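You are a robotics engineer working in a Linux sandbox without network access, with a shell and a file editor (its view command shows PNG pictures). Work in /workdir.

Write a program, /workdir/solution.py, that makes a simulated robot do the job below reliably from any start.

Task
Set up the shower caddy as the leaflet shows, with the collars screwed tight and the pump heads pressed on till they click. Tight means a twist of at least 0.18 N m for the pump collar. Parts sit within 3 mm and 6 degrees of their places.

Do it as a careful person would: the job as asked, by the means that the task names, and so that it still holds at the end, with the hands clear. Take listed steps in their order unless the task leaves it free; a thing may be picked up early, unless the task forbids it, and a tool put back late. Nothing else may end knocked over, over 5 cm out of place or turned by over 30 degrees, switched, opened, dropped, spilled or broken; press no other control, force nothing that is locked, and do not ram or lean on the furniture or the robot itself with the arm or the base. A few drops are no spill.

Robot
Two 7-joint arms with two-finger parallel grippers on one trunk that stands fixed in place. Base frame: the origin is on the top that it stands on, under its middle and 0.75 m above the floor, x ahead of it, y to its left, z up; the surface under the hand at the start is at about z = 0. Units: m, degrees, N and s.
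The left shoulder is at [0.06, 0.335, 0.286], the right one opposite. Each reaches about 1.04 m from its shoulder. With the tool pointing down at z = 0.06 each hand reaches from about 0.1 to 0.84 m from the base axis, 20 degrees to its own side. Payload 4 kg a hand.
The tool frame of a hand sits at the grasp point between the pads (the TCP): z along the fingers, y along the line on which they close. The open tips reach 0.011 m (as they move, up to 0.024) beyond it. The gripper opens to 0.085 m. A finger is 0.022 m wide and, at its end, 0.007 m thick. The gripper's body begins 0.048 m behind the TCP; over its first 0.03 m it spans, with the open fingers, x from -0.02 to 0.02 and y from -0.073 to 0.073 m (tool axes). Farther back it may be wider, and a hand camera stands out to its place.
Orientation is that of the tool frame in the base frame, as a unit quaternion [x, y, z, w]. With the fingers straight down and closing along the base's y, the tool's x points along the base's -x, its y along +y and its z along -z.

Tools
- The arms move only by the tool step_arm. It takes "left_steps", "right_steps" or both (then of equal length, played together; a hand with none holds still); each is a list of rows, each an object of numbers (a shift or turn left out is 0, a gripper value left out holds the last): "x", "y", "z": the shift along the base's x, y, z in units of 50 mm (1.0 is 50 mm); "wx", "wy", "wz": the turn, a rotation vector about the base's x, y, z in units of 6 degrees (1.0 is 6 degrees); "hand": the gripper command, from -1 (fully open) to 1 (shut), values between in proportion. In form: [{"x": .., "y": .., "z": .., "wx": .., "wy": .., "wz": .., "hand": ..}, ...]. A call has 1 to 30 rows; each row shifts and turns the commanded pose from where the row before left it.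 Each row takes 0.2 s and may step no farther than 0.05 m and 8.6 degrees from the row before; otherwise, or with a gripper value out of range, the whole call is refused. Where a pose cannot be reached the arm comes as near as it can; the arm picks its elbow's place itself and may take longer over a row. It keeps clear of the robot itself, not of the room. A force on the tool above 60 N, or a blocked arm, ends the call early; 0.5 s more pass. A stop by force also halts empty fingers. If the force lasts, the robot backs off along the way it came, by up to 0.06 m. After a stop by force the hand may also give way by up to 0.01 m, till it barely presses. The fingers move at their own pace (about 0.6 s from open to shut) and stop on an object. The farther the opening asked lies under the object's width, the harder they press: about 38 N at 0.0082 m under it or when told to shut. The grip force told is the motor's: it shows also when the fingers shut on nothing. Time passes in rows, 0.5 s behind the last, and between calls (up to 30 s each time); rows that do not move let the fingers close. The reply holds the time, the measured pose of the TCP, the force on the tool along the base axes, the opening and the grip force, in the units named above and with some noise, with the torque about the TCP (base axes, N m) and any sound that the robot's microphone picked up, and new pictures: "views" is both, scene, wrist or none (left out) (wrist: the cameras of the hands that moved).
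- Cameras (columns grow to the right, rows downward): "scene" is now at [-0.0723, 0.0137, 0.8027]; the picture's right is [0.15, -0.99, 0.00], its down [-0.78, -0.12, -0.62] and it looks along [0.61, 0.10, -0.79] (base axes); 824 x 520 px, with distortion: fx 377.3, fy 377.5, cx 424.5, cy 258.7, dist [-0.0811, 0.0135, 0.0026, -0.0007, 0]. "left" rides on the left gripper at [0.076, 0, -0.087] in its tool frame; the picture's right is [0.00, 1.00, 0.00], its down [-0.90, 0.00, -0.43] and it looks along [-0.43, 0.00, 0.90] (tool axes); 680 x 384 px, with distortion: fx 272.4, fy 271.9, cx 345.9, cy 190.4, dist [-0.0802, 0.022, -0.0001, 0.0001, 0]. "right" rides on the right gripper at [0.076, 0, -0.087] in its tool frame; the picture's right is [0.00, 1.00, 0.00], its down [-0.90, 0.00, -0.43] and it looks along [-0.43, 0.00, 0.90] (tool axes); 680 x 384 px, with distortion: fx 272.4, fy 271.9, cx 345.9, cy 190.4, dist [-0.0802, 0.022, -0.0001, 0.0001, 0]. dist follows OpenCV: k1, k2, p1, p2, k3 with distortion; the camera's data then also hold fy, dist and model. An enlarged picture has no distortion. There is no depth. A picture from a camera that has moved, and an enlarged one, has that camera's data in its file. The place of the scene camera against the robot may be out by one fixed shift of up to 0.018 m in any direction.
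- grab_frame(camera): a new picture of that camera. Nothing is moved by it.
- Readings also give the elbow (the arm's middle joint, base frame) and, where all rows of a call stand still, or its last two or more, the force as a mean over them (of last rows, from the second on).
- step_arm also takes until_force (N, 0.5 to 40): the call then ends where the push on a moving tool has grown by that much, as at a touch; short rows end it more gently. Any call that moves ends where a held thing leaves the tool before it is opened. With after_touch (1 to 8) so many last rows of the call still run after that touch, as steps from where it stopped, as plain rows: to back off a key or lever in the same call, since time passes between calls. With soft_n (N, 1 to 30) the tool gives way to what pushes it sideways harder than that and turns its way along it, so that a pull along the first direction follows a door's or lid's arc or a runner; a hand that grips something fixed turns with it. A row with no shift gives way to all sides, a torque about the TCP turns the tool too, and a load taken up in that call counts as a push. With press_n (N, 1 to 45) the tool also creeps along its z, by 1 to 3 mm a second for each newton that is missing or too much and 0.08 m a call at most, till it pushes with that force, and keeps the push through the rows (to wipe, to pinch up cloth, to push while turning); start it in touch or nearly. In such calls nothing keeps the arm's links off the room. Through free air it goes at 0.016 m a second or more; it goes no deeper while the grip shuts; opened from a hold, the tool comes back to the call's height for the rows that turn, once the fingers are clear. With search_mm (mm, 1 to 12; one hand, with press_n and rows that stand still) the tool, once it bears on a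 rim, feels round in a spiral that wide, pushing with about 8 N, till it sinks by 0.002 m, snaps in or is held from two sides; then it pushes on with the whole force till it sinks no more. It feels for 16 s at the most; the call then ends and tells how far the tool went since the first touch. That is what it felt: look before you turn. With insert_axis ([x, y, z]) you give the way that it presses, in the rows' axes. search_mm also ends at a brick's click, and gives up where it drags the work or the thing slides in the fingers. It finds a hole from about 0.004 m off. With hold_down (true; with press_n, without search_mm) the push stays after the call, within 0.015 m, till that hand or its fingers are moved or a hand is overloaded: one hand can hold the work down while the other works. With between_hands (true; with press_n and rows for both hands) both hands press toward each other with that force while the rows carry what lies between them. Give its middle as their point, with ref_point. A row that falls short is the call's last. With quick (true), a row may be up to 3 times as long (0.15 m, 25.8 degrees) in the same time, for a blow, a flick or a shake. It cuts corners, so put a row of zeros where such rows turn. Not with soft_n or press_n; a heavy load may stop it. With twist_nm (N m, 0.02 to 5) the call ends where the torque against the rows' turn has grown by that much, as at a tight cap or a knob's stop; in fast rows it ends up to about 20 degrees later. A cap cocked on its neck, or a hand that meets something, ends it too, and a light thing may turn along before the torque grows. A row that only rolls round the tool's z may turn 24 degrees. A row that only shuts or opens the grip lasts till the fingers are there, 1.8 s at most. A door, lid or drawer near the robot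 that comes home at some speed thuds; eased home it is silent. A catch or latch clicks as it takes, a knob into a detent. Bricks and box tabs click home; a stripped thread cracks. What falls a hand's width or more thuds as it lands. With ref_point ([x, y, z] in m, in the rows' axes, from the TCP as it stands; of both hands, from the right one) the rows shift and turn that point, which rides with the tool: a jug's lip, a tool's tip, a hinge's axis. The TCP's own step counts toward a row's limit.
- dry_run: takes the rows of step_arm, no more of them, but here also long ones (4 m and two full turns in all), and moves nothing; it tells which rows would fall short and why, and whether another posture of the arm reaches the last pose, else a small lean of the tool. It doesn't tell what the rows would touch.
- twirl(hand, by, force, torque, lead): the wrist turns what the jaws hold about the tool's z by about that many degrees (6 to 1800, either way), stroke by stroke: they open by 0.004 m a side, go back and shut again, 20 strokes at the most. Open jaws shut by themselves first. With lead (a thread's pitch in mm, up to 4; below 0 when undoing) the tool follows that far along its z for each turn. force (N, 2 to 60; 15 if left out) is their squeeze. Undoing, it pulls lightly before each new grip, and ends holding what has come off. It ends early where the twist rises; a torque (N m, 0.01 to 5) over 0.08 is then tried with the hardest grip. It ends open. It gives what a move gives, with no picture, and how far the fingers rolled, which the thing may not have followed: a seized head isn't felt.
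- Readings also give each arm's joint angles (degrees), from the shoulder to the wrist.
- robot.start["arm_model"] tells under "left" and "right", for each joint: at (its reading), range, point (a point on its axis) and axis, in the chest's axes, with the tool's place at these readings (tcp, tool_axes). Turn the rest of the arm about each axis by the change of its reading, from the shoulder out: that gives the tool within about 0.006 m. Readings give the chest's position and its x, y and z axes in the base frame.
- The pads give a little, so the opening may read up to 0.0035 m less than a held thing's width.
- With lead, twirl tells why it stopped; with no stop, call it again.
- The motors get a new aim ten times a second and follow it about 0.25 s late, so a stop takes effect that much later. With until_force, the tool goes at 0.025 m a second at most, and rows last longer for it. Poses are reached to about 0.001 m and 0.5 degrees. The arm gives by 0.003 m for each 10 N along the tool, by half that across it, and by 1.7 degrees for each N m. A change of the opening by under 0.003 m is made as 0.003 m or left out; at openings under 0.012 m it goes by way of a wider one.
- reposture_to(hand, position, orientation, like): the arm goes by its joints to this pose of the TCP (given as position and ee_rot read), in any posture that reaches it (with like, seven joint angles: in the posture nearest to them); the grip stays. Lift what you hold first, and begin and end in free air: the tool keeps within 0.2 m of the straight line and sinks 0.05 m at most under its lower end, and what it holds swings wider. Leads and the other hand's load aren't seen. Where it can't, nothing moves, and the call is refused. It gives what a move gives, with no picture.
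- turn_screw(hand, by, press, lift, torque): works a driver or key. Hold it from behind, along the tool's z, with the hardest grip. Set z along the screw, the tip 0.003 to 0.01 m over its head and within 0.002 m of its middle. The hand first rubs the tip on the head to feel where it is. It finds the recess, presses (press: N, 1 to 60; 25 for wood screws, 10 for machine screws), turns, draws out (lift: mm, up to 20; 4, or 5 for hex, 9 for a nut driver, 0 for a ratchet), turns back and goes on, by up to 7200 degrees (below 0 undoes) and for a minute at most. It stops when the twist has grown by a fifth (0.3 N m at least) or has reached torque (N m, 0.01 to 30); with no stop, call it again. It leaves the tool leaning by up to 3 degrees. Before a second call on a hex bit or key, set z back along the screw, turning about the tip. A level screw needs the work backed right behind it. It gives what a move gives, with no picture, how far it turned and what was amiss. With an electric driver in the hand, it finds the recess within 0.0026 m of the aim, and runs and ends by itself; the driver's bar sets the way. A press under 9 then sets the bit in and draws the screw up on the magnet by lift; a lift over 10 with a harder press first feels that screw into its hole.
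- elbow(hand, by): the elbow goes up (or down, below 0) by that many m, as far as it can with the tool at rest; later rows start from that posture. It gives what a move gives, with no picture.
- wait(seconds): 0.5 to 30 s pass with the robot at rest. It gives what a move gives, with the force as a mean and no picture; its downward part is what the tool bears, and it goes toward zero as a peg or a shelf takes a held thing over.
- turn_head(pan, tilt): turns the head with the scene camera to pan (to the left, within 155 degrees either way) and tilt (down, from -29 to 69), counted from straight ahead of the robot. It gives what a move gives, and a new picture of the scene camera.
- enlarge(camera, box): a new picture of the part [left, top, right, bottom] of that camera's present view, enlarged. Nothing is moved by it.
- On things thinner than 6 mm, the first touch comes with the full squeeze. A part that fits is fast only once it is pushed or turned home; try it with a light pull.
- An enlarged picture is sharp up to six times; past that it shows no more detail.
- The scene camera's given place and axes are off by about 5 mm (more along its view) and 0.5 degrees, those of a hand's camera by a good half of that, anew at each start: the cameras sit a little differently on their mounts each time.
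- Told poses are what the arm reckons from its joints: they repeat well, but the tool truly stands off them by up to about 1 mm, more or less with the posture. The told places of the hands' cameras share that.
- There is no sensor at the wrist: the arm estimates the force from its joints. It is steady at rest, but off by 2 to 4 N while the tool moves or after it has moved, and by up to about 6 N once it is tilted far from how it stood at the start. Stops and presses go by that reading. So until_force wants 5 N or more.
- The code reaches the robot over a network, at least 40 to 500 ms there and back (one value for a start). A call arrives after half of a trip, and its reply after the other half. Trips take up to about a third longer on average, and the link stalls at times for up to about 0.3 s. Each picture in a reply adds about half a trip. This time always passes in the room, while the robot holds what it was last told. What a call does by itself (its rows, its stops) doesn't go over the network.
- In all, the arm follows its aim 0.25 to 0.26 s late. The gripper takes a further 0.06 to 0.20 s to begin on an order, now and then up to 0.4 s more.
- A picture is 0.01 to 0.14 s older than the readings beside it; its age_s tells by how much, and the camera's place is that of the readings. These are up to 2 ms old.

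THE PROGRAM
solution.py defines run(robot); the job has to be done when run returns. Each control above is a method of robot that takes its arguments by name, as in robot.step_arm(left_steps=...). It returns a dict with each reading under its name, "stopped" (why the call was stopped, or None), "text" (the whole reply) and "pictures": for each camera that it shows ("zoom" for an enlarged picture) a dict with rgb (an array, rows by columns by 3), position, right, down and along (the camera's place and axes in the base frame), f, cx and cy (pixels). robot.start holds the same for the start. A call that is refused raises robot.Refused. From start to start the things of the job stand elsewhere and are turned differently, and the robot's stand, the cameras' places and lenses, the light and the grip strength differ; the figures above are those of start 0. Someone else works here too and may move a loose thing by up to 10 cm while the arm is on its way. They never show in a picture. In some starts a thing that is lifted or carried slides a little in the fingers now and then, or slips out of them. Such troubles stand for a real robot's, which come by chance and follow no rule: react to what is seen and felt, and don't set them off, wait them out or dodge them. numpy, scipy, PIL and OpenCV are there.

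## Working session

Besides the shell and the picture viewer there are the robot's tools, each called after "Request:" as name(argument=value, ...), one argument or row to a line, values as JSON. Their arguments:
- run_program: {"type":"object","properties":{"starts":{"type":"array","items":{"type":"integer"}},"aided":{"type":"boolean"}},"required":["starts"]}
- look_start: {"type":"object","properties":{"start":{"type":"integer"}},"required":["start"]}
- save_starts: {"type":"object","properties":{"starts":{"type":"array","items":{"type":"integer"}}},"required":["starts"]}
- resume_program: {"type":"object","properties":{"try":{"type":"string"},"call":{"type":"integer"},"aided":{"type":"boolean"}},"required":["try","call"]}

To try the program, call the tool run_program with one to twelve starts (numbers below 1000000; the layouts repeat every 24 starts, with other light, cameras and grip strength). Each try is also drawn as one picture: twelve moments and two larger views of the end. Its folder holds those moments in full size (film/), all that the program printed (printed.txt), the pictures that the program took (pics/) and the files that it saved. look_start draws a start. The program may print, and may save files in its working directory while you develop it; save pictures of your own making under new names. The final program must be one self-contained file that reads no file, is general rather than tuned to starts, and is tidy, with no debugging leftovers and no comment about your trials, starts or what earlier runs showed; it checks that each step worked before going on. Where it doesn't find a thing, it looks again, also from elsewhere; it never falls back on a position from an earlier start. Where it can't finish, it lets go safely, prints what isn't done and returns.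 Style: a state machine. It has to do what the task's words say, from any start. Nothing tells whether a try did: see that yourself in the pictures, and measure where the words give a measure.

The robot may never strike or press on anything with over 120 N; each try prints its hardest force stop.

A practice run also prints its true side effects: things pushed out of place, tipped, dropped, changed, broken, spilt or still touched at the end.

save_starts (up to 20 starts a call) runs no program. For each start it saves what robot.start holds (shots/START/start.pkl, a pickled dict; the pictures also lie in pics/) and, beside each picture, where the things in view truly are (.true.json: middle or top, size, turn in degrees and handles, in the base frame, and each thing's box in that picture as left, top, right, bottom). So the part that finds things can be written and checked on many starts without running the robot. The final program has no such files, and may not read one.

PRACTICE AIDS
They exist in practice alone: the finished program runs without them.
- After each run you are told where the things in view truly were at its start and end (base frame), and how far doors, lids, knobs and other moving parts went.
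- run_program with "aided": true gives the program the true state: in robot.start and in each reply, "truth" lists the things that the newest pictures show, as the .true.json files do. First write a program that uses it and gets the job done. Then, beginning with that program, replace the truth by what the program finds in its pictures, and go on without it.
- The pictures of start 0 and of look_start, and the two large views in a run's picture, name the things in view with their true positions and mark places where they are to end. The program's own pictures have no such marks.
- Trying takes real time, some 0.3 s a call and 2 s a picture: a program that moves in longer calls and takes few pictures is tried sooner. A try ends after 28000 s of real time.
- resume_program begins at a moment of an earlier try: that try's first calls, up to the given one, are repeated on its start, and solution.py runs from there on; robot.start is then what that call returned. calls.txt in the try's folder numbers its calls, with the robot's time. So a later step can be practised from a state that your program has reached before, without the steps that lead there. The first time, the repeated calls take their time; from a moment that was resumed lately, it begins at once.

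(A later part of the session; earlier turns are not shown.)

```bash
cd /workdir; cat src/h_job.py
```

```text
# -------------------------------------------------------------------- the job

POCKET_FLOOR = 8.0
THREAD = 9.2 * MM  # how far a collar sinks as it is screwed on
CLICK = 4.5 * MM  # how far a pump head sinks as it clicks on
TWIST = 0.33  # N m: well over what counts as tight
TRIES = 12  # setbacks that one step may have


class State(enum.Enum):
    SURVEY = enum.auto()  # find everything and correct the cameras
    CHOOSE = enum.auto()  # turn to the leaflet's next step
    FIND = enum.auto()  # make sure of a part for it
    PLAN = enum.auto()  # pick arm, grip and way
    DRAG = enum.auto()  # slide a part that no hand can take
    APPROACH = enum.auto()  # go to the part and see that it is there
    GRASP = enum.auto()
    CARRY = enum.auto()
    OFFER = enum.auto()  # hold the part out for the other hand
    ALIGN = enum.auto()  # measure the part in the fingers against its seat
    LOWER = enum.auto()
    RELEASE = enum.auto()
    CHECK = enum.auto()  # see that the part sits
    TIGHTEN = enum.auto()  # a collar
    PRESS = enum.auto()  # a pump head, till it clicks
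    TURN = enum.auto()  # a pump head, till its nozzle points to the slots
    SET_DOWN = enum.auto()  # put a part on the table, to take it anew or to have it out of the way
    RECOVER = enum.auto()  # see what the hands still hold
    TAKE_STOCK = enum.auto()  # see what a mishap has moved, and where to
    INSPECT = enum.auto()  # look over the whole caddy
    FINISH = enum.auto()
    DONE = enum.auto()


@dataclass(eq=False)
class Step:
    """One line of the leaflet, for one part."""
    kind: Kind
    seat: np.ndarray  # in the caddy's frame
    entry: float  # from this far above the place where it is let go, the part goes straight down
    slack: float  # it has gone in once it is this near to that place
    guide: "Step" = None  # the earlier step whose part it has to meet
    drop: float = 0.0  # how far above its seat it is let go
    fastening: State = None  # what brings it down from there, if it does not fall by itself
    part: Thing = None  # once one sits there
    fast: bool = False  # screwed tight or clicked on
    done: bool = False
    tries: int = 0

    @property
    def rest(self):
        """Where its part should be once it is let go, in the caddy's frame."""
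        return raised(self.seat, self.drop if self.fastening and not self.fast else 0)


def leaflet_steps():
    kinds = make_kinds()
    bottles = [Step(kinds[colour + " bottle"], at(x, ROW_Y, POCKET_FLOOR), 0.031, 0.010)
               for colour, x in zip(ORDER, BOTTLE_X)]
    tubes = [Step(kinds["tube"], bottle.seat @ at(z=111.4), 0.108, 0.008, bottle) for bottle in bottles]
    collars = [Step(kinds["collar"], bottle.seat @ at(z=97.5), 0.048, 0.004, bottle, THREAD, State.TIGHTEN)
               for bottle in bottles]
    heads = [Step(kinds["head"], bottle.seat @ at(z=136.5, yaw=-90), 0.0145, 0.0035, bottle, CLICK, State.PRESS)
             for bottle in bottles]
    plates = [Step(kinds[colour + " plate"], at(x, SLOT_Y, 18), 0.016, 0.004, drop=0.005)
              for colour, x in zip(ORDER, BOTTLE_X)]
    dish = Step(kinds["dish"], at(DISH_X, 0, 22), 0.017, 0.004)
    grid = Step(kinds["grid"], dish.seat @ at(z=15), 0.016, 0.004, dish)
    soap = Step(kinds["soap"], grid.seat @ at(z=15), 0.012, 0.012)
    brush = Step(kinds["brush"], at(BRUSH_X, ROW_Y, POCKET_FLOOR), 0.031, 0.010)
    return bottles + tubes + collars + heads + plates + [dish, grid, soap, brush]


class Job:
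    """The state machine. Each state is the method of its name, which returns the next state or raises a Setback."""

    def __init__(self, robot):
        self.rig, self.steps = Rig(robot), leaflet_steps()
        self.world = World(self.rig, [Thing(step.kind.name, step.kind.shape) for step in self.steps])
        self.kinds, self.step = {step.kind.name: step.kind for step in self.steps}, self.steps[0]
        self.part = self.move = self.slide = None
        self.given = None  # the station at which a hand holds the part out
        self.target = None  # the pose at which the part is let go
        self.fumbles = 0  # setbacks since a part was last taken
        self.surveyed = self.inspected = self.disturbed = self.given_up = False

    @property
    def holder(self):
        return next((arm for arm in self.rig.arms if arm.load), None)

    @property
    def loose_parts(self):
        held = [arm.load for arm in self.rig.arms]
        return [part for part in self.world.parts if part not in self.world.placed and part not in held]

    @property
    def seat(self):
        return self.world.caddy.pose @ self.step.seat

    @property
    def resting_pose(self):
        return self.world.caddy.pose @ self.step.rest

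    def covered(self, step):
        """Whether a later step's part already sits on this one's."""
        return any(other.part and norm((other.seat - step.seat)[:2, 3]) < MM
                   for other in self.steps[self.steps.index(step) + 1:])

    def after(self, setback):
        """The state that follows a setback."""
        print(f"{self.step.kind.name}: {setback}")
        self.step.tries += 1
        self.fumbles += 1
        if self.step.tries > TRIES + 3:
            return State.DONE
        self.given_up, self.inspected = self.step.tries > TRIES, False
        self.disturbed |= isinstance(setback, Mishap) or self.step.tries % 3 == 0
        return State.RECOVER if self.surveyed else State.FINISH if self.given_up else State.SURVEY

    def survey(self):
        for arm in self.rig.arms:
            arm.straight(raised(arm.tool, 0.40 - arm.tool[2, 3]))
        for arm in self.rig.arms:
            arm.reposture(arm.home)
        self.world.survey_fixtures()
        self.world.survey_parts()
        self.surveyed = True
        return State.CHOOSE

    def choose(self):
        open_steps = [step for step in self.steps if not step.done]
        if not open_steps:
            return State.FINISH if self.inspected else State.INSPECT
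        self.step = open_steps[0]
        return State.CHECK if self.step.part else State.FIND

    def seek(self, part):
        seats = [self.world.caddy.pose @ step.rest for step in self.steps if step.kind.name == part.name and not step.part]
        return self.world.seek(part, seats)

    def find(self):
        step = self.step
        loose = [part for part in self.loose_parts if part.name == step.kind.name]
        if not any(part.sure for part in loose):
            if not self.seek(min(loose, key=lambda part: (part.pose is None, part.last is None))):
                raise Setback("it is not to be found")
        for part in loose:
            if part.sure and self.verdict(part.pose):
                step.part = part
                self.world.placed.append(part)
                return State.CHECK
        return State.PLAN

    def held_station(self):
        """The station at which the holding arm now is."""
        arm = self.holder
        return in_air(arm, Grip(inverse(arm.hold), arm.width, 0).measured(arm.load.shape), arm.tool)

    def moves_in_hand(self, poses, entry):
        """Plans that bring the held part to one of some poses."""
        take, part = self.held_station(), self.holder.load
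        leaves = Stations(self.world.space(take.arm, part), [take.grip], poses, entry, 0.008)
        return [Plan(leave.cost, part, take.grip.tool, take, leave) for leave in leaves.each_pose()]

    def in_the_way(self):
        """The loose parts that lie where the step's part has to go in."""
        step = self.step
        sweep = apply(raised(self.seat, np.linspace(0, step.drop + step.entry, 8)), step.kind.shape.cloud).reshape(-1, 3)
        return [part for part in self.loose_parts if part.sure and part.solids.distances(sweep).min() < 2 * MM]

    def plan(self):
        step, kind, arms, holder, blockers = self.step, self.step.kind, self.rig.arms, self.holder, self.in_the_way()
        if holder and (blockers or holder.load.name != kind.name):
            return State.SET_DOWN
        parts = [holder.load] if holder else blockers or [p for p in self.loose_parts if p.sure and p.name == kind.name]
        wanted = [part for part in parts if part.name == kind.name and len(blockers) < 2]
        goals, whim = raised(self.seat, step.drop) @ kind.symmetries, 0.3 * step.tries
        spaces = {part: {arm: self.world.space(arm, part) for arm in arms} for part in parts}
        takes, leaves = {}, {}
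        for part, arm in itertools.product(parts, arms):
            takes[part, arm] = self.kinds[part.name].takes(spaces[part][arm], part.pose)
            leaves[part, arm] = Stations(spaces[part][arm], kind.grips, goals, step.entry, 0.008)

        def each_take(part):
            return [self.held_station()] if holder else [take for arm in arms for take in takes[part, arm].each_grip()]

        def direct():
            if holder:
                return self.moves_in_hand(goals, step.entry)
            return heapq.merge(*(transfers(part, takes[part, arm], leaves[part, arm], whim, 0.3 * arm.parked)
                                 for part, arm in itertools.product(wanted, arms)))

        def by_both_hands():
            for part in wanted:
                last = [leave for arm in arms for leave in leaves[part, arm].each_grip()]
                yield from hand_overs(part, kind, each_take(part), last, spaces[part], whim)

        def by_the_table():
            yield from sorted(Plan(take.cost + whim * RANDOM.exponential(), part, inverse(part.pose) @ take.tool, take)
                              for part in parts if not holder for take in each_take(part))

        for move in itertools.chain(*(itertools.islice(way(), 25) for way in (direct, by_both_hands, by_the_table))):
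            if rehearse(move, spaces[move.part]):
                self.move, self.part = move, move.part
                return State.CARRY if holder else State.APPROACH
        if holder:
            return State.SET_DOWN
        for self.part in parts:
            self.slide = next(drags(self.part, self.kinds[self.part.name], spaces[self.part], self.world.table), None)
            if self.slide:
                return State.DRAG
        for part in parts:
            part.sure = False
        raise Setback("there is no way to move it")

    def confirm(self, arm):
        """See that the part is still where it was, and measure its pose."""
        part, world = self.part, self.world
        world.views = self.rig.stereo(arm, dome(part.middle, 1.2 * part.shape.radius + 0.01))
        flat = not self.holder and np.abs(part.pose[2, :3]).max() > 0.9999
        starts = [part.pose, *shifted(part.pose, 0.004 * yawed(6)[:, :3, 0])]
        finding = world.sight(part, world.views, (2, 2, 0.3, 0.5, 0.5, 3) if flat else (2, 2, 1, 2, 2, 3), starts, np.eye(3))
        if finding.fits:
            part.pose = finding.pose
            world.check_way_up(part, world.views)
        elif not self.holder:
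            part.lose()
            raise Mishap("it is not where it was")

    def drag(self):
        (arm, first, last), part = self.slide, self.part
        if not self.world.travel(arm, raised(first, 0.025), SHUT, tries=200):
            raise Setback("there is no way to it")
        self.confirm(arm)
        part.sure, self.world.views = False, []
        if arm.feel(raised(first, -0.006), -Z):
            shift = (last - first)[:3, 3]
            arm.step(as_rows(arm.tool, paced(arm.tool, shifted(arm.tool, shift), stride=0.004)),
                     press_n=10, insert_axis=[0, 0, -1])
            part.pose = shifted(part.pose, (arm.tool - first)[:3, 3] * (1, 1, 0))
        arm.straight(raised(arm.tool, 0.028), 0.015)
        part.last = part.pose
        raise Mishap("it had to be slid along")

    def approach(self):
        move = self.move
        if not self.world.travel(move.arm, backed(self.part.pose @ move.grasp, move.take.back), move.take.opening, 200):
            raise Setback("there is no way to it")
        self.confirm(move.arm)
        return State.GRASP

    def grasp(self):
        move, part, giver = self.move, self.part, self.holder
        arm, take, tool = move.arm, move.take, part.pose @ move.grasp
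        self.world.views = []
        met = arm.feel(tool, tool[:3, 2], force=8) and arm.error(tool) > 0.004
        if not met and not giver and take.grip.depth < 4 * MM:  # a flat thing: the fingertips go down to what it lies on
            arm.feel(raised(tool, -0.005), -Z)
        if not met:
            arm.grip(0)
        if met or not -4.5 * MM < arm.width - take.grip.width < 2.5 * MM:
            arm.grip(take.opening)
            arm.straight(backed(tool, take.back), 0.015)
            part.sure = bool(giver)
            raise Setback("the fingers met something on the way" if met else "the fingers missed it")
        planned = inverse(move.grasp)  # the pads centre the part and square it; the rest stays as it was
        arm.load, arm.hold = part, nudged(planned, difference(inverse(arm.tool) @ part.pose, planned) * (1, 0, 1, 0, 1, 0))
        arm.held_width, self.fumbles, self.inspected = arm.width, 0, False
        if giver:
            self.let_go(giver, self.given)
            self.world.park(giver)
        else:
            arm.straight(raised(arm.tool, take.rise), 0.015)
        return State.CARRY if move.leave else State.SET_DOWN

    def let_go(self, arm, station):
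        arm.load = None
        arm.grip(station.opening)
        arm.straight(backed(arm.tool, station.back), 0.02)
        self.world.views = []

    def carry(self):
        move, arm = self.move, self.move.arm
        if not self.world.travel(arm, raised(move.goal @ inverse(arm.hold), move.leave.rise), tries=200):
            raise Setback("there is no way to carry it")
        return State.OFFER if move.then else State.ALIGN

    def offer(self):
        arm, part = self.move.arm, self.part
        views = self.rig.stereo(arm, dome(part.middle, 1.2 * part.shape.radius + 0.01))
        self.world.sight_load(arm, views, self.step.kind.wobble)
        self.given, self.move = self.move.leave, self.move.then
        return State.APPROACH

    def align(self):
        arm, step, part, world = self.move.arm, self.step, self.part, self.world
        symmetry = inverse(raised(self.seat, step.drop)) @ self.move.goal
        for _ in range(3):
            views = self.rig.stereo(arm, np.vstack([apply(part.pose, part.shape.hull),
                                                    dome(apply(self.seat, part.shape.middle), part.shape.radius + 0.025)]))
            if world.sight_load(arm, views, step.kind.wobble).support < 0.25:
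                raise Setback("it does not show in the fingers as it should")
            world.track_caddy(views[:1])
            seat = self.seat
            if step.guide:
                guide = world.sight(step.guide.part, views[:1], (1, 1, 0.3, 0.1, 0.1, 0.5))
                seat = shifted(seat, (guide.pose - step.guide.part.pose)[:3, 3] * (1, 1, 0))
            self.target = raised(seat, step.drop) @ symmetry
            tool = self.target @ inverse(arm.hold)
            if arm.error(raised(tool, step.entry)) < 4 * MM:
                break
            space = world.space(arm, part)
            if space.room(raised(tool, np.linspace(step.slack / 2, step.entry, 4)), arm.width) < 0.3:
                raise Setback("it has slid too far in the fingers")
            arm.straight(raised(tool, step.entry), 0.01)
        return State.LOWER

    @property
    def height(self):
        """How far the held part still is above the place where it is let go."""
        return (self.part.pose - self.target)[2, 3]

    def lower(self):
        arm, step = self.move.arm, self.step
        tool, firm = self.target @ inverse(arm.hold), step.fastening is State.PRESS
        arm.heard = ""
        if not arm.feel(raised(tool, step.entry - 0.005), -Z):
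            arm.feel(raised(tool, -0.003), -Z)
        if firm:
            arm.push_down(17, 1.6)
        stuck = self.height > step.slack
        if stuck:
            arm.push_down(17 if firm else 10, 1, search_mm=4)
        if firm or stuck:
            arm.ease()
        arm.check_load()
        step.fast = firm and "snap" in arm.heard
        if self.height > step.slack and not step.fast:
            arm.straight(raised(arm.tool, step.entry - self.height), 0.015)
            raise Setback("it does not go in")
        return State.RELEASE

    def release(self):
        self.step.part = self.part
        self.world.placed.append(self.part)
        self.part.pose = self.resting_pose
        self.let_go(self.move.arm, self.move.leave)
        return State.CHECK

    def verdict(self, pose):
        """The state that follows if the step's part is at this pose; None if it is out of its place."""
        step, off = self.step, inverse(self.seat) @ pose
        if step.kind.sits(pose, self.seat) and (step.fast or not step.fastening):
            return State.CHOOSE
        leaning = angle_between(off[:3, 2], Z) > (14 if step.fastening is State.PRESS else 6)
        if not step.fastening or leaning or norm(off[:2, 3]) > 4 * MM or not -3 * MM < off[2, 3] < step.drop + 5 * MM:
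            return None
        if step.fastening is State.PRESS and step.fast and abs(heading(off[:3, 0])) > 3:
            return State.TURN
        return step.fastening

    def check(self):
        step, part, world = self.step, self.step.part, self.world
        part.pose = self.resting_pose
        middle, radius = part.middle, 1.2 * part.shape.radius + 0.02
        arm = min(self.rig.arms, key=lambda arm: norm(arm.tool[:3, 3] - middle))
        if norm(arm.tool[:3, 3] - middle) < 0.15:
            world.views.append(self.rig.shoot(arm, dome(middle, radius)))
        else:
            world.look(middle, radius, 0.25, (10, 22, 33, 45), ignore=[part])
        world.views.append(self.rig.glance(dome(middle, radius)))
        starts = [part.pose @ at(yaw=yaw) for yaw in (range(-24, 25, 6) if step.fastening is State.PRESS else [0])]
        finding = world.sight(part, world.views[-2:], (1.5, 1.5, 1.5, 3, 3, 3), starts)
        state = self.verdict(finding.pose) if finding.fits else None
        if state is (step.fastening if step.fastening and not step.fast else State.CHOOSE):
            part.pose = finding.pose
        else:
            world.examine(part)
            found, part.pose = part.pose, self.resting_pose
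            world.track_caddy(world.views[-3:-1] + [self.rig.glance(dome(world.caddy.middle, 0.19))])
            part.pose = found
            state = self.verdict(part.pose) if part.sure else None
        if state is not State.CHOOSE and (step.fast or self.covered(step)):
            step.tries += 1
            if not state or step.tries > TRIES / 2:
                print(f"{part.name}: it can't be taken out again, but does not seem to sit quite right")
                state = State.CHOOSE
        if not state:
            world.placed.remove(part)
            part.last, step.part = self.resting_pose, None
            raise (Setback if part.sure else Mishap)("it does not sit in its place")
        if state is State.CHOOSE:
            part.pose, part.sure, step.done = self.seat, True, True
        return state

    def reach_over(self, place, depth, count, opening):
        """Bring the handier hand over a place, in one of count turns; gives it and its pose with the tips at depth."""
        tools = backed(place @ yawed(count) @ frame(rotation=DOWN), tip_reach(opening) - depth)
        options = [(cost + abs(arm.kinematics.solve(tool)[0][6]) / 100 + 3 * arm.error(tool), arm, tool)
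                   for arm in self.rig.arms for tool, cost in zip(tools, posture_cost(arm.kinematics, tools))]
        for _, arm, tool in sorted(options, key=lambda option: option[0])[:8]:
            if self.world.travel(arm, raised(tool, 0.05 if opening > SHUT else 0.02), opening):
                self.world.views, arm.heard = [], ""
                return arm, tool
        raise Setback("there is no way to get at it")

    def tighten(self):
        step, opening = self.step, 0.05
        arm, tool = self.reach_over(raised(self.seat, 0.012), 0, 24, opening)
        if not arm.feel(tool, -Z, force=8):
            for by in [-540] * step.fast + [720] * 3:  # one that is fast too high up is undone first
                text = arm.call("twirl", hand=arm.name, by=by, force=20, torque=TWIST, lead=3 if by > 0 else -3)["text"]
                step.fast = by > 0 and "rose to the torque" in text
                arm.grip(opening)
                if step.fast:
                    break
                arm.straight(frame(tool[:3, 3], arm.tool[:3, :3]))
        arm.straight(raised(arm.tool, 0.05), 0.015)
        if not step.fast:
            raise Setback("it does not get tight")
        return State.CHECK

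    def press(self):
        step = self.step
        arm, tool = self.reach_over(raised(self.seat, HEAD_TOP + CLICK), 0, 12, SHUT)
        if arm.feel(raised(tool, -CLICK - 0.003), -Z):
            for force in (30, 45, 45):
                if "snap" not in arm.heard:
                    arm.push_down(force, 2)
            step.fast = step.fast or "snap" in arm.heard or (tool - arm.tool)[2, 3] > CLICK - MM
            arm.ease()
        arm.step(as_rows(arm.tool, paced(arm.tool, raised(arm.tool, 0.01), stride=0.004)))
        arm.straight(raised(tool, 0.018), 0.01, opening=0.04)
        if not step.fast:
            raise Setback("it does not click")
        return State.CHECK

    def turn(self):
        yaw, opening = heading((inverse(self.seat) @ self.step.part.pose)[:3, 0]), 0.04
        arm, tool = self.reach_over(raised(self.seat, HEAD_TOP) @ at(yaw=yaw), 0.012, 2, opening)
        if not arm.feel(tool, -Z, force=8):
            arm.grip(0)
            arm.step(as_rows(arm.tool, paced(arm.tool, arm.tool @ at(yaw=yaw))) + [{}, {}])
            arm.grip(opening)
        arm.straight(raised(arm.tool, 0.025), 0.015)
        return State.CHECK

    def set_down(self):
        arm, part, world = self.holder, self.holder.load, self.world
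        places = list(resting_places(part, world.table, world.obstacles(part)))
        for fall, poses in itertools.product((0, 0.012, 0.03), places):
            for move in self.moves_in_hand(raised(poses, fall), 0.02)[:3]:
                if world.travel(arm, move.leave.above):
                    arm.feel(raised(move.leave.tool, -0.005), -Z)
                    self.let_go(arm, move.leave)
                    part.last, part.sure = part.pose, False
                    raise Mishap("it had to be put down")
        raise Setback("there is no place to put it down")

    def recover(self):
        for arm in self.rig.arms:
            if arm.load:
                arm.grip(0)
                if not arm.has_load:
                    arm.load.lose()
                    arm.load, self.disturbed = None, True
        if self.holder:
            self.world.park(self.rig.other(self.holder))
            if self.given_up or self.fumbles > 3:
                return State.SET_DOWN
        if self.given_up:
            return State.FINISH
        return State.TAKE_STOCK if self.disturbed else State.PLAN if self.holder else State.CHOOSE

    def doubt_placed_parts(self):
        """Reopen the steps whose parts the latest pictures do not show in their seats."""
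        for step in self.steps:
            if step.done and not self.covered(step):
                finding = self.world.sight(step.part, self.world.views, (1.5, 1.5, 1.5, 2, 2, 2))
                step.done = finding.seen < 0.3 or finding.fits and step.kind.sits(finding.pose, step.part.pose)

    def take_stock(self):
        world = self.world
        world.review()
        self.doubt_placed_parts()
        for part in self.loose_parts:
            finding = part.sure and world.sight(part, world.views, (2, 2, 1, 2, 2, 3))
            if finding and finding.seen > 0.3 and not finding.fits:
                part.last, part.sure = part.pose, False
        for part in sorted(self.loose_parts, key=lambda part: -part.shape.radius):
            if not part.sure and part.last is not None:
                self.seek(part)
        self.disturbed = False
        return State.PLAN if self.holder else State.CHOOSE

    def inspect(self):
        world = self.world
        world.views = []
        for _ in range(3):
            world.look(world.caddy.middle + 0.04 * Z, 0.19, 0.36, (22, 33, 45), ignore=[world.caddy, *world.placed])
        world.track_caddy(world.views)
        self.doubt_placed_parts()
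        self.inspected = True
        return State.CHOOSE

    def finish(self):
        self.world.park_both()
        return State.DONE


def run(robot):
    job, state = Job(robot), State.SURVEY
    while state is not State.DONE:
        try:
            state = getattr(job, state.name.lower())()
        except (Setback, robot.Refused, ValueError) as setback:
            state = job.after(setback)
    undone = [step.kind.name for step in job.steps if not step.done]
    print("not done: " + ", ".join(undone) if undone else "the caddy is set up")
```

```bash
cd /workdir; cat src/g_world.py; cat src/e_robot.py
```

```text
# -------------------------------------------------- what is known of the table

CEILING = Solids(frame((0.5, 0, 0.135)), (0.9, 0.9, 0.135), [False])  # over all things, till the tall ones are known
MEMORY = 22  # how many pictures a search keeps


def levelled(pose, height):
    return frame(np.r_[pose[:2, 3], height], turn(Z, heading(pose[:3, 0])))


class World:
    """The things on the table, and the ways and looks that keep them known."""

    def __init__(self, rig, parts):
        self.rig, self.parts = rig, parts
        self.caddy = Thing("caddy", caddy_shape(), UPRIGHT)
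        self.rack = Thing("rack", rack_shape(), UPRIGHT)
        self.tray = Thing("tray", tray_shape(stocked=True), UPRIGHT)
        self.leaflet = Thing("leaflet", leaflet_shape(), np.array([np.eye(3), turn(Y, -99.5)]))
        self.tub = Thing("tub", tub_shape(), UPRIGHT)
        self.fixtures = [self.caddy, self.rack, self.tray, self.leaflet, self.tub]
        self.placed = []  # the parts that ride with the caddy
        self.views = []  # pictures taken since anything was last moved
        self.unknown, self.table = CEILING, None
        self.first_view = None  # the scene before anything was touched

    def others(self, *things):
        return [thing for thing in self.fixtures + self.parts if thing.pose is not None and thing not in things]

    def obstacles(self, *without):
        return solids_of(self.others(*without)) + self.unknown + self.rig.body

    def space(self, arm, *without):
        """The room that an arm has once the other is parked."""
        other = self.rig.other(arm)
        return Space(arm, self.obstacles(*without) + other.solids_at(other.home))

    def move_caddy(self, pose):
        for part in self.placed:
            part.pose = pose @ inverse(self.caddy.pose) @ part.pose
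        self.caddy.pose = pose

    def park(self, arm):
        if arm.parked:
            return
        if not self.travel(arm, arm.home, tries=200):
            if arm.load or arm.feel(raised(arm.tool, max(0.38 - arm.tool[2, 3], MM)), Z):
                raise Setback(f"the {arm.name} arm has no clear way back")
            arm.reposture(arm.home)
        elif np.abs(arm.joints - arm.kinematics.solve(arm.home)[0]).max() > 25:
            with contextlib.suppress(arm.robot.Refused):
                arm.reposture(arm.home)

    def park_both(self):
        for arm in sorted(self.rig.arms, key=lambda arm: (bool(arm.load), arm.tool[2, 3])):
            self.park(arm)

    def travel(self, arm, goal, opening=None, tries=40):
        """Go to a pose round all known things; the other arm parks if it is idle. False if there is no way."""
        other = self.rig.other(arm)
        if goal is not arm.home and not other.load:
            self.park(other)
        arm.raise_elbow()
        load = apply(arm.hold, arm.load.shape.cloud) if arm.load else np.zeros((0, 3))
        space = Space(arm, self.obstacles(arm.load) + other.solids)
        route = plan_route(space, arm.tool, arm.joints, goal, opening or arm.opening, load, tries)
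        if route:
            arm.follow(route.poses, opening)
        return bool(route)

    def look(self, middle, radius, distance, slants, arms=None, probes=None, variety=0.0, ignore=()):
        """Add a picture of a place from a new side."""
        probes = dome(middle, 0.4 * radius) if probes is None else probes
        taken = [view.pose for view in self.views if norm(view.eye - middle) < 1.3 * distance
                 and view.contains(view.project(probes)[0]).mean() > 0.7]
        hiders = solids_of(self.others(*ignore)) + self.rig.body
        options = (viewpoints(arm, self.space(arm, arm.load), hiders, middle, probes, distance, slants, taken, variety)
                   for arm in arms or [arm for arm in self.rig.arms if arm.load] or self.rig.arms)
        for _, arm, tool in itertools.islice(heapq.merge(*options, key=lambda option: option[0]), 8):
            if self.travel(arm, tool, None if arm.load else OPEN, tries=10):
                self.views.append(self.rig.shoot(arm, dome(middle, radius)))
                return

    def place_fixture(self, thing, views, count):
        finding = find(thing, views, self.others(thing), self.table, count)
        if finding is None:
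            raise Setback(f"the {thing.name} is not to be seen")
        thing.pose = finding.pose

    def calibrate(self, views, hiders=Solids(), **options):
        flat = self.fixtures[:3]
        for thing, pose in zip(flat, calibrate([(t.shape, t.pose) for t in flat], views, hiders, **options)):
            thing.pose = pose

    def survey_fixtures(self):
        """Find the caddy, the boards and what else stands about, and correct the cameras' mounts by them."""
        rig, flat = self.rig, self.fixtures[:3]
        for thing in self.fixtures:
            thing.pose = None
        self.views, overview = [], rig.overview()
        rig.scene.balance([overview])
        self.table = Table(overview)
        for thing in flat:
            self.place_fixture(thing, [overview], 5)
        rough = [thing.middle * (1, 1, 0) + 0.03 * Z for thing in flat]
        first_guess, glances = self.caddy.pose, [rig.glance(dome(place, 0.19)) for place in rough]
        for arm, board in zip(rig.arms, sorted(rough[1:], key=lambda place: -place[1])):
            for place, slants in ((rough[0], (3, 12, 22)), (board, (3, 12, 22)), (board, (25, 33)), (board, (25, 33))):
                self.look(place, 0.17, 0.48, slants, [arm], ignore=flat)
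            arm.camera.balance([view for view in self.views if view.camera is arm.camera])
        for thing in flat:
            thing.pose = None
        for thing in flat:
            self.place_fixture(thing, self.views, 4)
        self.calibrate(self.views)
        rig.scene.mount[:3, 3] += overview.told[:3, :3].T @ (self.caddy.pose - first_guess)[:3, 3]
        self.calibrate(self.views + [overview], reaches=(16, 12, 8, 5, 3))
        self.views += glances
        self.calibrate(self.views)
        self.table, self.first_view = Table(overview), overview
        for thing in (self.leaflet, self.tub):
            self.place_fixture(thing, self.views + [overview], 8)
        self.unknown = Solids(frame((0.5, 0, 0.08)), (0.9, 0.9, 0.08), [False])
        for arm in rig.arms[::-1]:
            for _ in range(3):
                self.look(self.caddy.middle, 0.17, 0.32, (10, 22, 33), [arm], variety=3, ignore=flat)
        self.calibrate(self.views)
        self.tray.shape = tray_shape()

    def survey_parts(self):
        """Note where the parts are: those with holders by their holders, the others by their looks."""
        holders = {"tube": [self.rack.pose @ at(0, y, 116) for y in (-75, 0, 75)],
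                   "head": [self.rack.pose @ at(125, y, 22) for y in (-75, 0, 75)]}
        slots = [self.tray.pose @ at(0, y, 4, 90) for y in (-75, 0, 75)]
        for part in self.parts:
            if part.name in holders:
                part.pose, part.sure = holders[part.name].pop(), True
            elif part.name.endswith("plate"):
                around = Surroundings(part.shape, self.others())
                findings = [Search(part, self.views, around, apply(slot, part.shape.middle), 0.005).judge(slot)
                            for slot in slots]
                part.pose, part.sure = max(findings, key=lambda finding: finding.colour).pose, True
        for part in sorted(self.parts, key=lambda part: (part.name == "collar", -part.shape.radius)):
            if part.pose is None:
                self.note(part, find(part, self.views, self.others(), self.table, 6 if part.name == "collar" else 3))
        self.unknown = Solids()
        self.first_view.robot += solids_of(self.parts)  # these hide what lay behind them
        for arm in self.rig.arms:
            for x in (-80, 100):
                self.look(apply(self.caddy.pose, np.array([x, 0, CADDY_TOP]) * MM), 0.11, 0.2, (10, 22, 33), [arm],
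                          variety=3, ignore=[self.caddy])
        self.calibrate(self.views, solids_of(self.others(*self.fixtures[:3])), reaches=(3, 2, 1.5, 1.5))

    def review(self):
        """Start afresh with the scene camera's pictures of the caddy and the boards, the arms out of the way."""
        self.park_both()
        self.views = [self.rig.glance(dome(thing.middle, 0.19)) for thing in self.fixtures[:3]]
        self.track_caddy(self.views)

    def track_caddy(self, views):
        """Follow the caddy's small shifts. It counts as having slid farther only where that fits clearly better."""
        caddy = self.caddy
        near = self.sight(caddy, views, (1.5, 1.5, 0.5, 0.1, 0.1, 0.5))
        far = self.sight(caddy, views, (5, 5, 0.5, 0.1, 0.1, 2), [near.pose @ at(x) for x in (-18, -12, -6, 6, 12, 18)])
        finding = far if far.support > near.support + 0.08 else near
        if finding.support < 0.3 and finding.seen > 0.03:
            self.relocate_caddy()
            raise Setback("the caddy is not where it was")
        self.move_caddy(levelled(finding.pose, 0))

    def relocate_caddy(self):
        """Find the caddy anew, with all that it holds."""
        self.views, riders = [], [self.caddy, *self.placed]
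        self.unknown = Solids(frame(self.caddy.middle), (0.27, 0.27, 0.16), [True])
        try:
            for slants in ((3, 12, 22), (22, 33), (22, 33)):
                self.look(self.caddy.middle, 0.27, 0.45, slants, ignore=riders)
        finally:
            self.unknown = Solids()
        finding = find(self.caddy, self.views, self.others(*riders), self.table, 4)
        if finding is None or finding.support < 0.2:
            raise Setback("the caddy is not to be seen")
        self.move_caddy(levelled(finding.pose, 0))

    def note(self, part, finding):
        plausible = finding is not None and finding.plausible
        part.pose = finding.pose if plausible else None
        part.sure = plausible and finding.support > SURE

    def examine(self, part):
        """Look at a supposed part closely from two sides, and from a third if need be, and find its pose anew."""
        middle, radius, poses = part.middle, part.shape.radius, [part.pose]
        self.look(middle, 1.3 * radius + 0.015, 0.22 + radius, (3, 12, 22, 33), ignore=[part])
        for slants in ((22, 33, 45), (22, 33, 45, 55)):
            self.look(middle, 1.3 * radius + 0.015, 0.22 + radius, slants, ignore=[part])
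            self.views.append(self.rig.glance(dome(middle, 1.3 * radius)))
            search = Search(part, self.views, Surroundings(part.shape, self.others(part)), middle, max(0.25 * radius, 0.008))
            poses += [search.best(poses[-1:]).pose] + [search.best(heed=heed).pose for heed in (1, 0.4, 0.1)]
            finding = max(map(search.polished, poses), key=lambda finding: finding.merit)
            if not finding.plausible or finding.support > SURE + 0.13:
                break
            poses = [finding.pose]
        self.note(part, finding)

    def unseen(self, hints):
        """Points of the table that no picture shows, with how likely a lost part is to lie at each."""
        grid = np.array(list(itertools.product(spaced(0.05, 1.0, 0.02), spaced(-0.8, 0.8, 0.02), [0.02, 0.045])))
        solids = solids_of(self.others()) + self.rig.body
        grid = grid[(self.table.inset(grid) > 0) & (solids.distances(grid).min(0) > 0.005)]
        worth = np.max([np.exp(-norm((grid - hint)[:, :2]) / 0.12) for hint in hints], 0)
        for view in self.views:
            pixels, depths = view.project(grid)
            shown = view.contains(pixels, 10) & (view.focal[0] / depths > 600)
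            shown[shown] = ~(solids + view.robot).hide(view.eye, grid[shown])
            worth[shown] *= 0.1
        return grid, worth

    def explore(self, hints):
        """Look at the likeliest stretch of the table that has not been seen."""
        grid, worth = self.unseen(hints)
        near = norm(grid[:, None] - grid[np.argsort(-worth)[:150]]) < 0.11
        best = near[:, (worth @ near).argmax()]
        probes = grid[RANDOM.choice(np.flatnonzero(best), 40, p=worth[best] / worth[best].sum())]
        self.look(probes.mean(0), 0.18, 0.38, (3, 15, 28, 42), probes=probes)
        self.views = self.views[-MEMORY:] + [self.rig.glance(dome(probes.mean(0), 0.2))]

    def seek(self, part, seats):
        """Make sure of a missing or doubtful part: where it was, where it may have fallen, then where no one looked."""
        if part.pose is not None:
            self.examine(part)
            if part.sure:
                return True
        part.pose, rejected = None, []
        self.park_both()
        if part.last is None:
            hints, guesses, still = [self.rack.middle, self.tray.middle], [], nowhere
        else:
            hints, guesses = [part.last[:3, 3] * (1, 1, 0)], [part.last, *seats]
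            still = unchanged(self.first_view, self.rig.overview(), solids_of(self.others()))
        self.views += [self.rig.glance(dome(hint, 0.2)) for hint in hints]

        def barred(points):
            return still(points) | (norm(points[:, None] - np.reshape(rejected, (-1, 3))) < 0.02).any(1)

        for _ in range(10):
            self.note(part, find(part, self.views, self.others(), self.table, 6, barred, guesses))
            if part.pose is not None:
                rejected.append(part.middle)
                self.examine(part)
                if part.sure:
                    return True
            part.pose = None
            self.explore(hints)
        return False

    def sight(self, thing, views, doubt, starts=None, axes=None, reaches=(4, 2.5, 1.5, 1.2)):
        """The best fit of a thing to some pictures, starting from where it should be or from each of some poses."""
        shape, around = thing.shape, Surroundings(thing.shape, self.others(thing))
        trials = [(thing.pose, reaches[-2:])] + [(start, reaches) for start in ([thing.pose] if starts is None else starts)]
        poses = [refine(shape, start, views, around.solids, doubt, steps, axes) for start, steps in trials]
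        (support, seen), pose = max(((edge_support(shape, pose, views, around.solids), pose) for pose in poses),
                                    key=lambda pair: pair[0])
        finding = Search(thing, views, around, apply(pose, shape.middle), 0.002).judge(pose)
        return replace(finding, support=support, seen=seen)

    def check_way_up(self, part, views):
        """Catch a part that has been taken for its likeness on its head."""
        if upset_odds(part.shape, part.pose, views, solids_of(self.others(part))) > UPSET:
            part.pose = part.pose @ part.shape.upset
            for arm in self.rig.arms:
                if arm.load:
                    arm.hold = inverse(arm.tool) @ part.pose
            raise Setback("it is the other way up")

    def sight_load(self, arm, views, wobble):
        """Measure how the load sits in the fingers. It counts as having slid only where that fits clearly better."""
        part, axes, play = arm.load, arm.tool[:3, :3], (3, 0.4 + wobble / 10, 3, wobble, 5, wobble)
        firm = self.sight(part, views, np.full(6, 0.3), axes=axes, reaches=(2, 1.5, 1.2))
        slides = np.array([(x, 0, z, 0, tilt, 0) for x, z, tilt in itertools.product((-6, 0, 6), (0, 5, 10, 16), (-8, 0, 8))])
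        slides = slides + RANDOM.normal(size=slides.shape) * (0, 0, 0, wobble, 0, wobble / 2)
        pad = at(z=tip_reach(arm.opening) / MM - 8)
        starts = arm.tool @ nudged(pad, slides * np.repeat([MM, np.radians(1)], 3)) @ inverse(pad) @ arm.hold
        loose = self.sight(part, views, play, [part.pose, *starts], axes)
        loose = self.sight(part, views, play, [loose.pose], axes, (2, 1.5, 1.2))
        finding = loose if loose.support > firm.support + 0.06 else firm
        part.pose, arm.hold = finding.pose, inverse(arm.tool) @ finding.pose
        if finding.support > SURE:
            self.check_way_up(part, views)
        return finding


# ---------------------------------------------------------- driving the robot

DOWN = np.diag([1.0, -1.0, -1.0])  # fingers down, hand camera on the side away from the robot


class Setback(Exception):
    """A step did not work; the state machine looks again and tries anew."""


class Mishap(Setback):
    """Something fell, was bumped or was moved, so things may no longer be where they were."""


def rod(start, end, radius):
    along = unit(end - start)
    across = unit(np.cross(along, (0.3, 0.5, 0.1)))
    pose = frame((start + end) / 2, np.c_[across, np.cross(along, across), along])
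    return Solids(pose, (radius, radius, norm(end - start) / 2 + 0.7 * radius), [True])


def hand_command(opening):
    return float(np.clip(1 - 2 * opening / OPEN, -1, 1))


class Arm:
    """One arm with its gripper and hand camera, and its latest readings."""

    def __init__(self, name, robot):
        self.name, self.robot = name, robot
        self.load = None  # the thing in the fingers
        self.hold = None  # its pose in the tool frame
        self.held_width = 0.0  # the opening when it was taken
        self.heard = ""  # the sounds during its calls
        self.read(robot.start)
        self.kinematics = Kinematics(name, robot.start, self.tool)
        self.home = frame((0.40, 0.46 * self.kinematics.side, 0.41), DOWN)
        self.camera = Camera()
        self.lens = View(robot.start["pictures"][name], self.camera)
        self.told_mount = inverse(self.tool) @ self.lens.told

    def read(self, reply):
        value = {key[len(self.name) + 1:]: np.array(v) for key, v in reply.items() if key.startswith(self.name + "_")}
        self.tool = frame(value["position"], Rotation.from_quat(value["ee_rot"]).as_matrix())
        self.width = float(np.clip(value["width"], 0, OPEN))
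        self.force, self.moment = value["ft_force"], value["moment"]
        self.joints, self.elbow = value["joint angles"], value["elbow"]

    @property
    def opening(self):
        return round(self.width, 3)

    @property
    def parked(self):
        return self.error(self.home) < 0.02

    @property
    def has_load(self):
        return self.width > max(self.held_width - 0.008, 0.5 * self.held_width)

    def check_load(self):
        if not self.has_load:
            raise Mishap("it has slipped out of the fingers")

    @property
    def mount(self):
        return self.told_mount @ self.camera.mount

    def solids_at(self, tool, elbow=None):
        elbow = self.kinematics.elbows(tool) if elbow is None else elbow
        return (hand_shape(self.opening).solids.moved(tool) + rod(self.kinematics.shoulder, elbow, 0.06)
                + rod(elbow, self.kinematics.wrist(tool), 0.055))

    @property
    def solids(self):
        return self.solids_at(self.tool, self.elbow)

    def call(self, control, **arguments):
        reply = getattr(self.robot, control)(**arguments)
        self.read(reply)
        self.heard += " ".join(line for line in reply["text"].splitlines() if line.startswith("heard"))
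        if self.load:
            self.load.pose = self.tool @ self.hold
        return reply

    def step(self, rows, **options):
        """Play rows, in as many calls as it takes, till one is stopped."""
        for first in range(0, len(rows), 30):
            reply = self.call("step_arm", **{self.name + "_steps": rows[first:first + 30]}, **options)
            if reply["stopped"]:
                break
        return reply

    def follow(self, poses, opening=None, settle=1):
        """Move through free air; anything that stops the move is a mishap."""
        rows = as_rows(self.tool, poses) + [{} for _ in range(settle)]
        if opening is not None:
            rows[0]["hand"] = hand_command(opening)
        reply = self.step(rows)
        if reply["stopped"]:
            raise Mishap(f"the {self.name} arm was stopped: {reply['stopped']}")

    def straight(self, goal, stride=0.03, **options):
        self.follow(paced(self.tool, goal, stride=stride), **options)

    def error(self, goal):
        """How far the tool is off a pose, counting a degree as two millimetres."""
        twist = difference(goal, self.tool)
        return norm(twist[:3]) + 2 * MM * np.degrees(norm(twist[3:]))

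    def feel(self, goal, axis, force=6):
        """Line up with a pose along an axis and go there slowly. True if something was met on the way."""
        length = max((goal - self.tool)[:3, 3] @ axis, MM)
        left = np.r_[np.arange(0, min(length, 0.03), 0.003), np.arange(0.03, length, 0.005)][::-1]
        poses = shifted(goal, -left[:, None] * axis)
        reply = self.step(as_rows(self.tool, [*paced(self.tool, poses[0], stride=0.01), *poses[1:]]), until_force=force)
        return bool(reply["stopped"])

    def push_down(self, force, seconds, **options):
        self.step([{} for _ in range(round(seconds / 0.2))], press_n=force, insert_axis=[0, 0, -1], **options)

    def ease(self):
        """Take back a push; till then the arm aims deeper than it stands."""
        self.push_down(2, 1.8)

    def grip(self, opening):
        self.step([{"hand": hand_command(opening)}, {}])

    def raise_elbow(self):
        sunk = self.kinematics.elbows(self.tool)[2] - self.elbow[2]
        if sunk > 0.02:
            self.call("elbow", hand=self.name, by=float(sunk))

    def reposture(self, goal):
        """Go by the joints, into the posture that the plans count on."""
        self.call("reposture_to", hand=self.name, position=goal[:3, 3].tolist(),
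                  orientation=Rotation.from_matrix(goal[:3, :3]).as_quat().tolist(),
                  like=self.kinematics.solve(goal)[0].tolist())


class Rig:
    """Both arms and the head."""

    def __init__(self, robot):
        self.robot = robot
        self.arms = [Arm(name, robot) for name in ("left", "right")]
        self.scene, self.lens = Camera(slop=0.8 * MM, play=12 * MM), None
        self.feet = sum((rod(arm.kinematics.shoulder * (1, 1, 0), arm.kinematics.shoulder, 0.065) for arm in self.arms),
                        rod(np.zeros(3), 0.25 * Z, 0.065))
        self.body = self.feet + rod(np.zeros(3), 0.75 * Z, 0.065)

    def other(self, arm):
        return self.arms[arm is self.arms[0]]

    @property
    def solids(self):
        return (self.arms[0].solids + self.arms[1].solids + self.feet).grown(MM)

    def overview(self):
        self.lens = View(self.robot.turn_head(pan=0, tilt=56)["pictures"]["scene"], self.scene, self.solids)
        return self.lens

    def enlarged(self, name, lens, points):
        picture = self.robot.enlarge(camera=name, box=lens.box_round(points))["pictures"]["zoom"]
        return View(picture, lens.camera, self.solids)

    def glance(self, points):
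        """The scene camera's picture of some points."""
        return self.enlarged("scene", self.lens, points)

    def shoot(self, arm, points):
        """A hand camera's picture of some points."""
        arm.lens.told = arm.tool @ arm.told_mount
        return self.enlarged(arm.name, arm.lens, points)

    def stereo(self, arm, points):
        return [self.shoot(arm, points), self.glance(points)]


def dome(middle, radius):
    """Points on the upper half of a sphere."""
    directions = np.array(list(itertools.product((-1, 0, 1), (-1, 0, 1), (0, 1))), float)
    return middle + radius * unit(directions)
```

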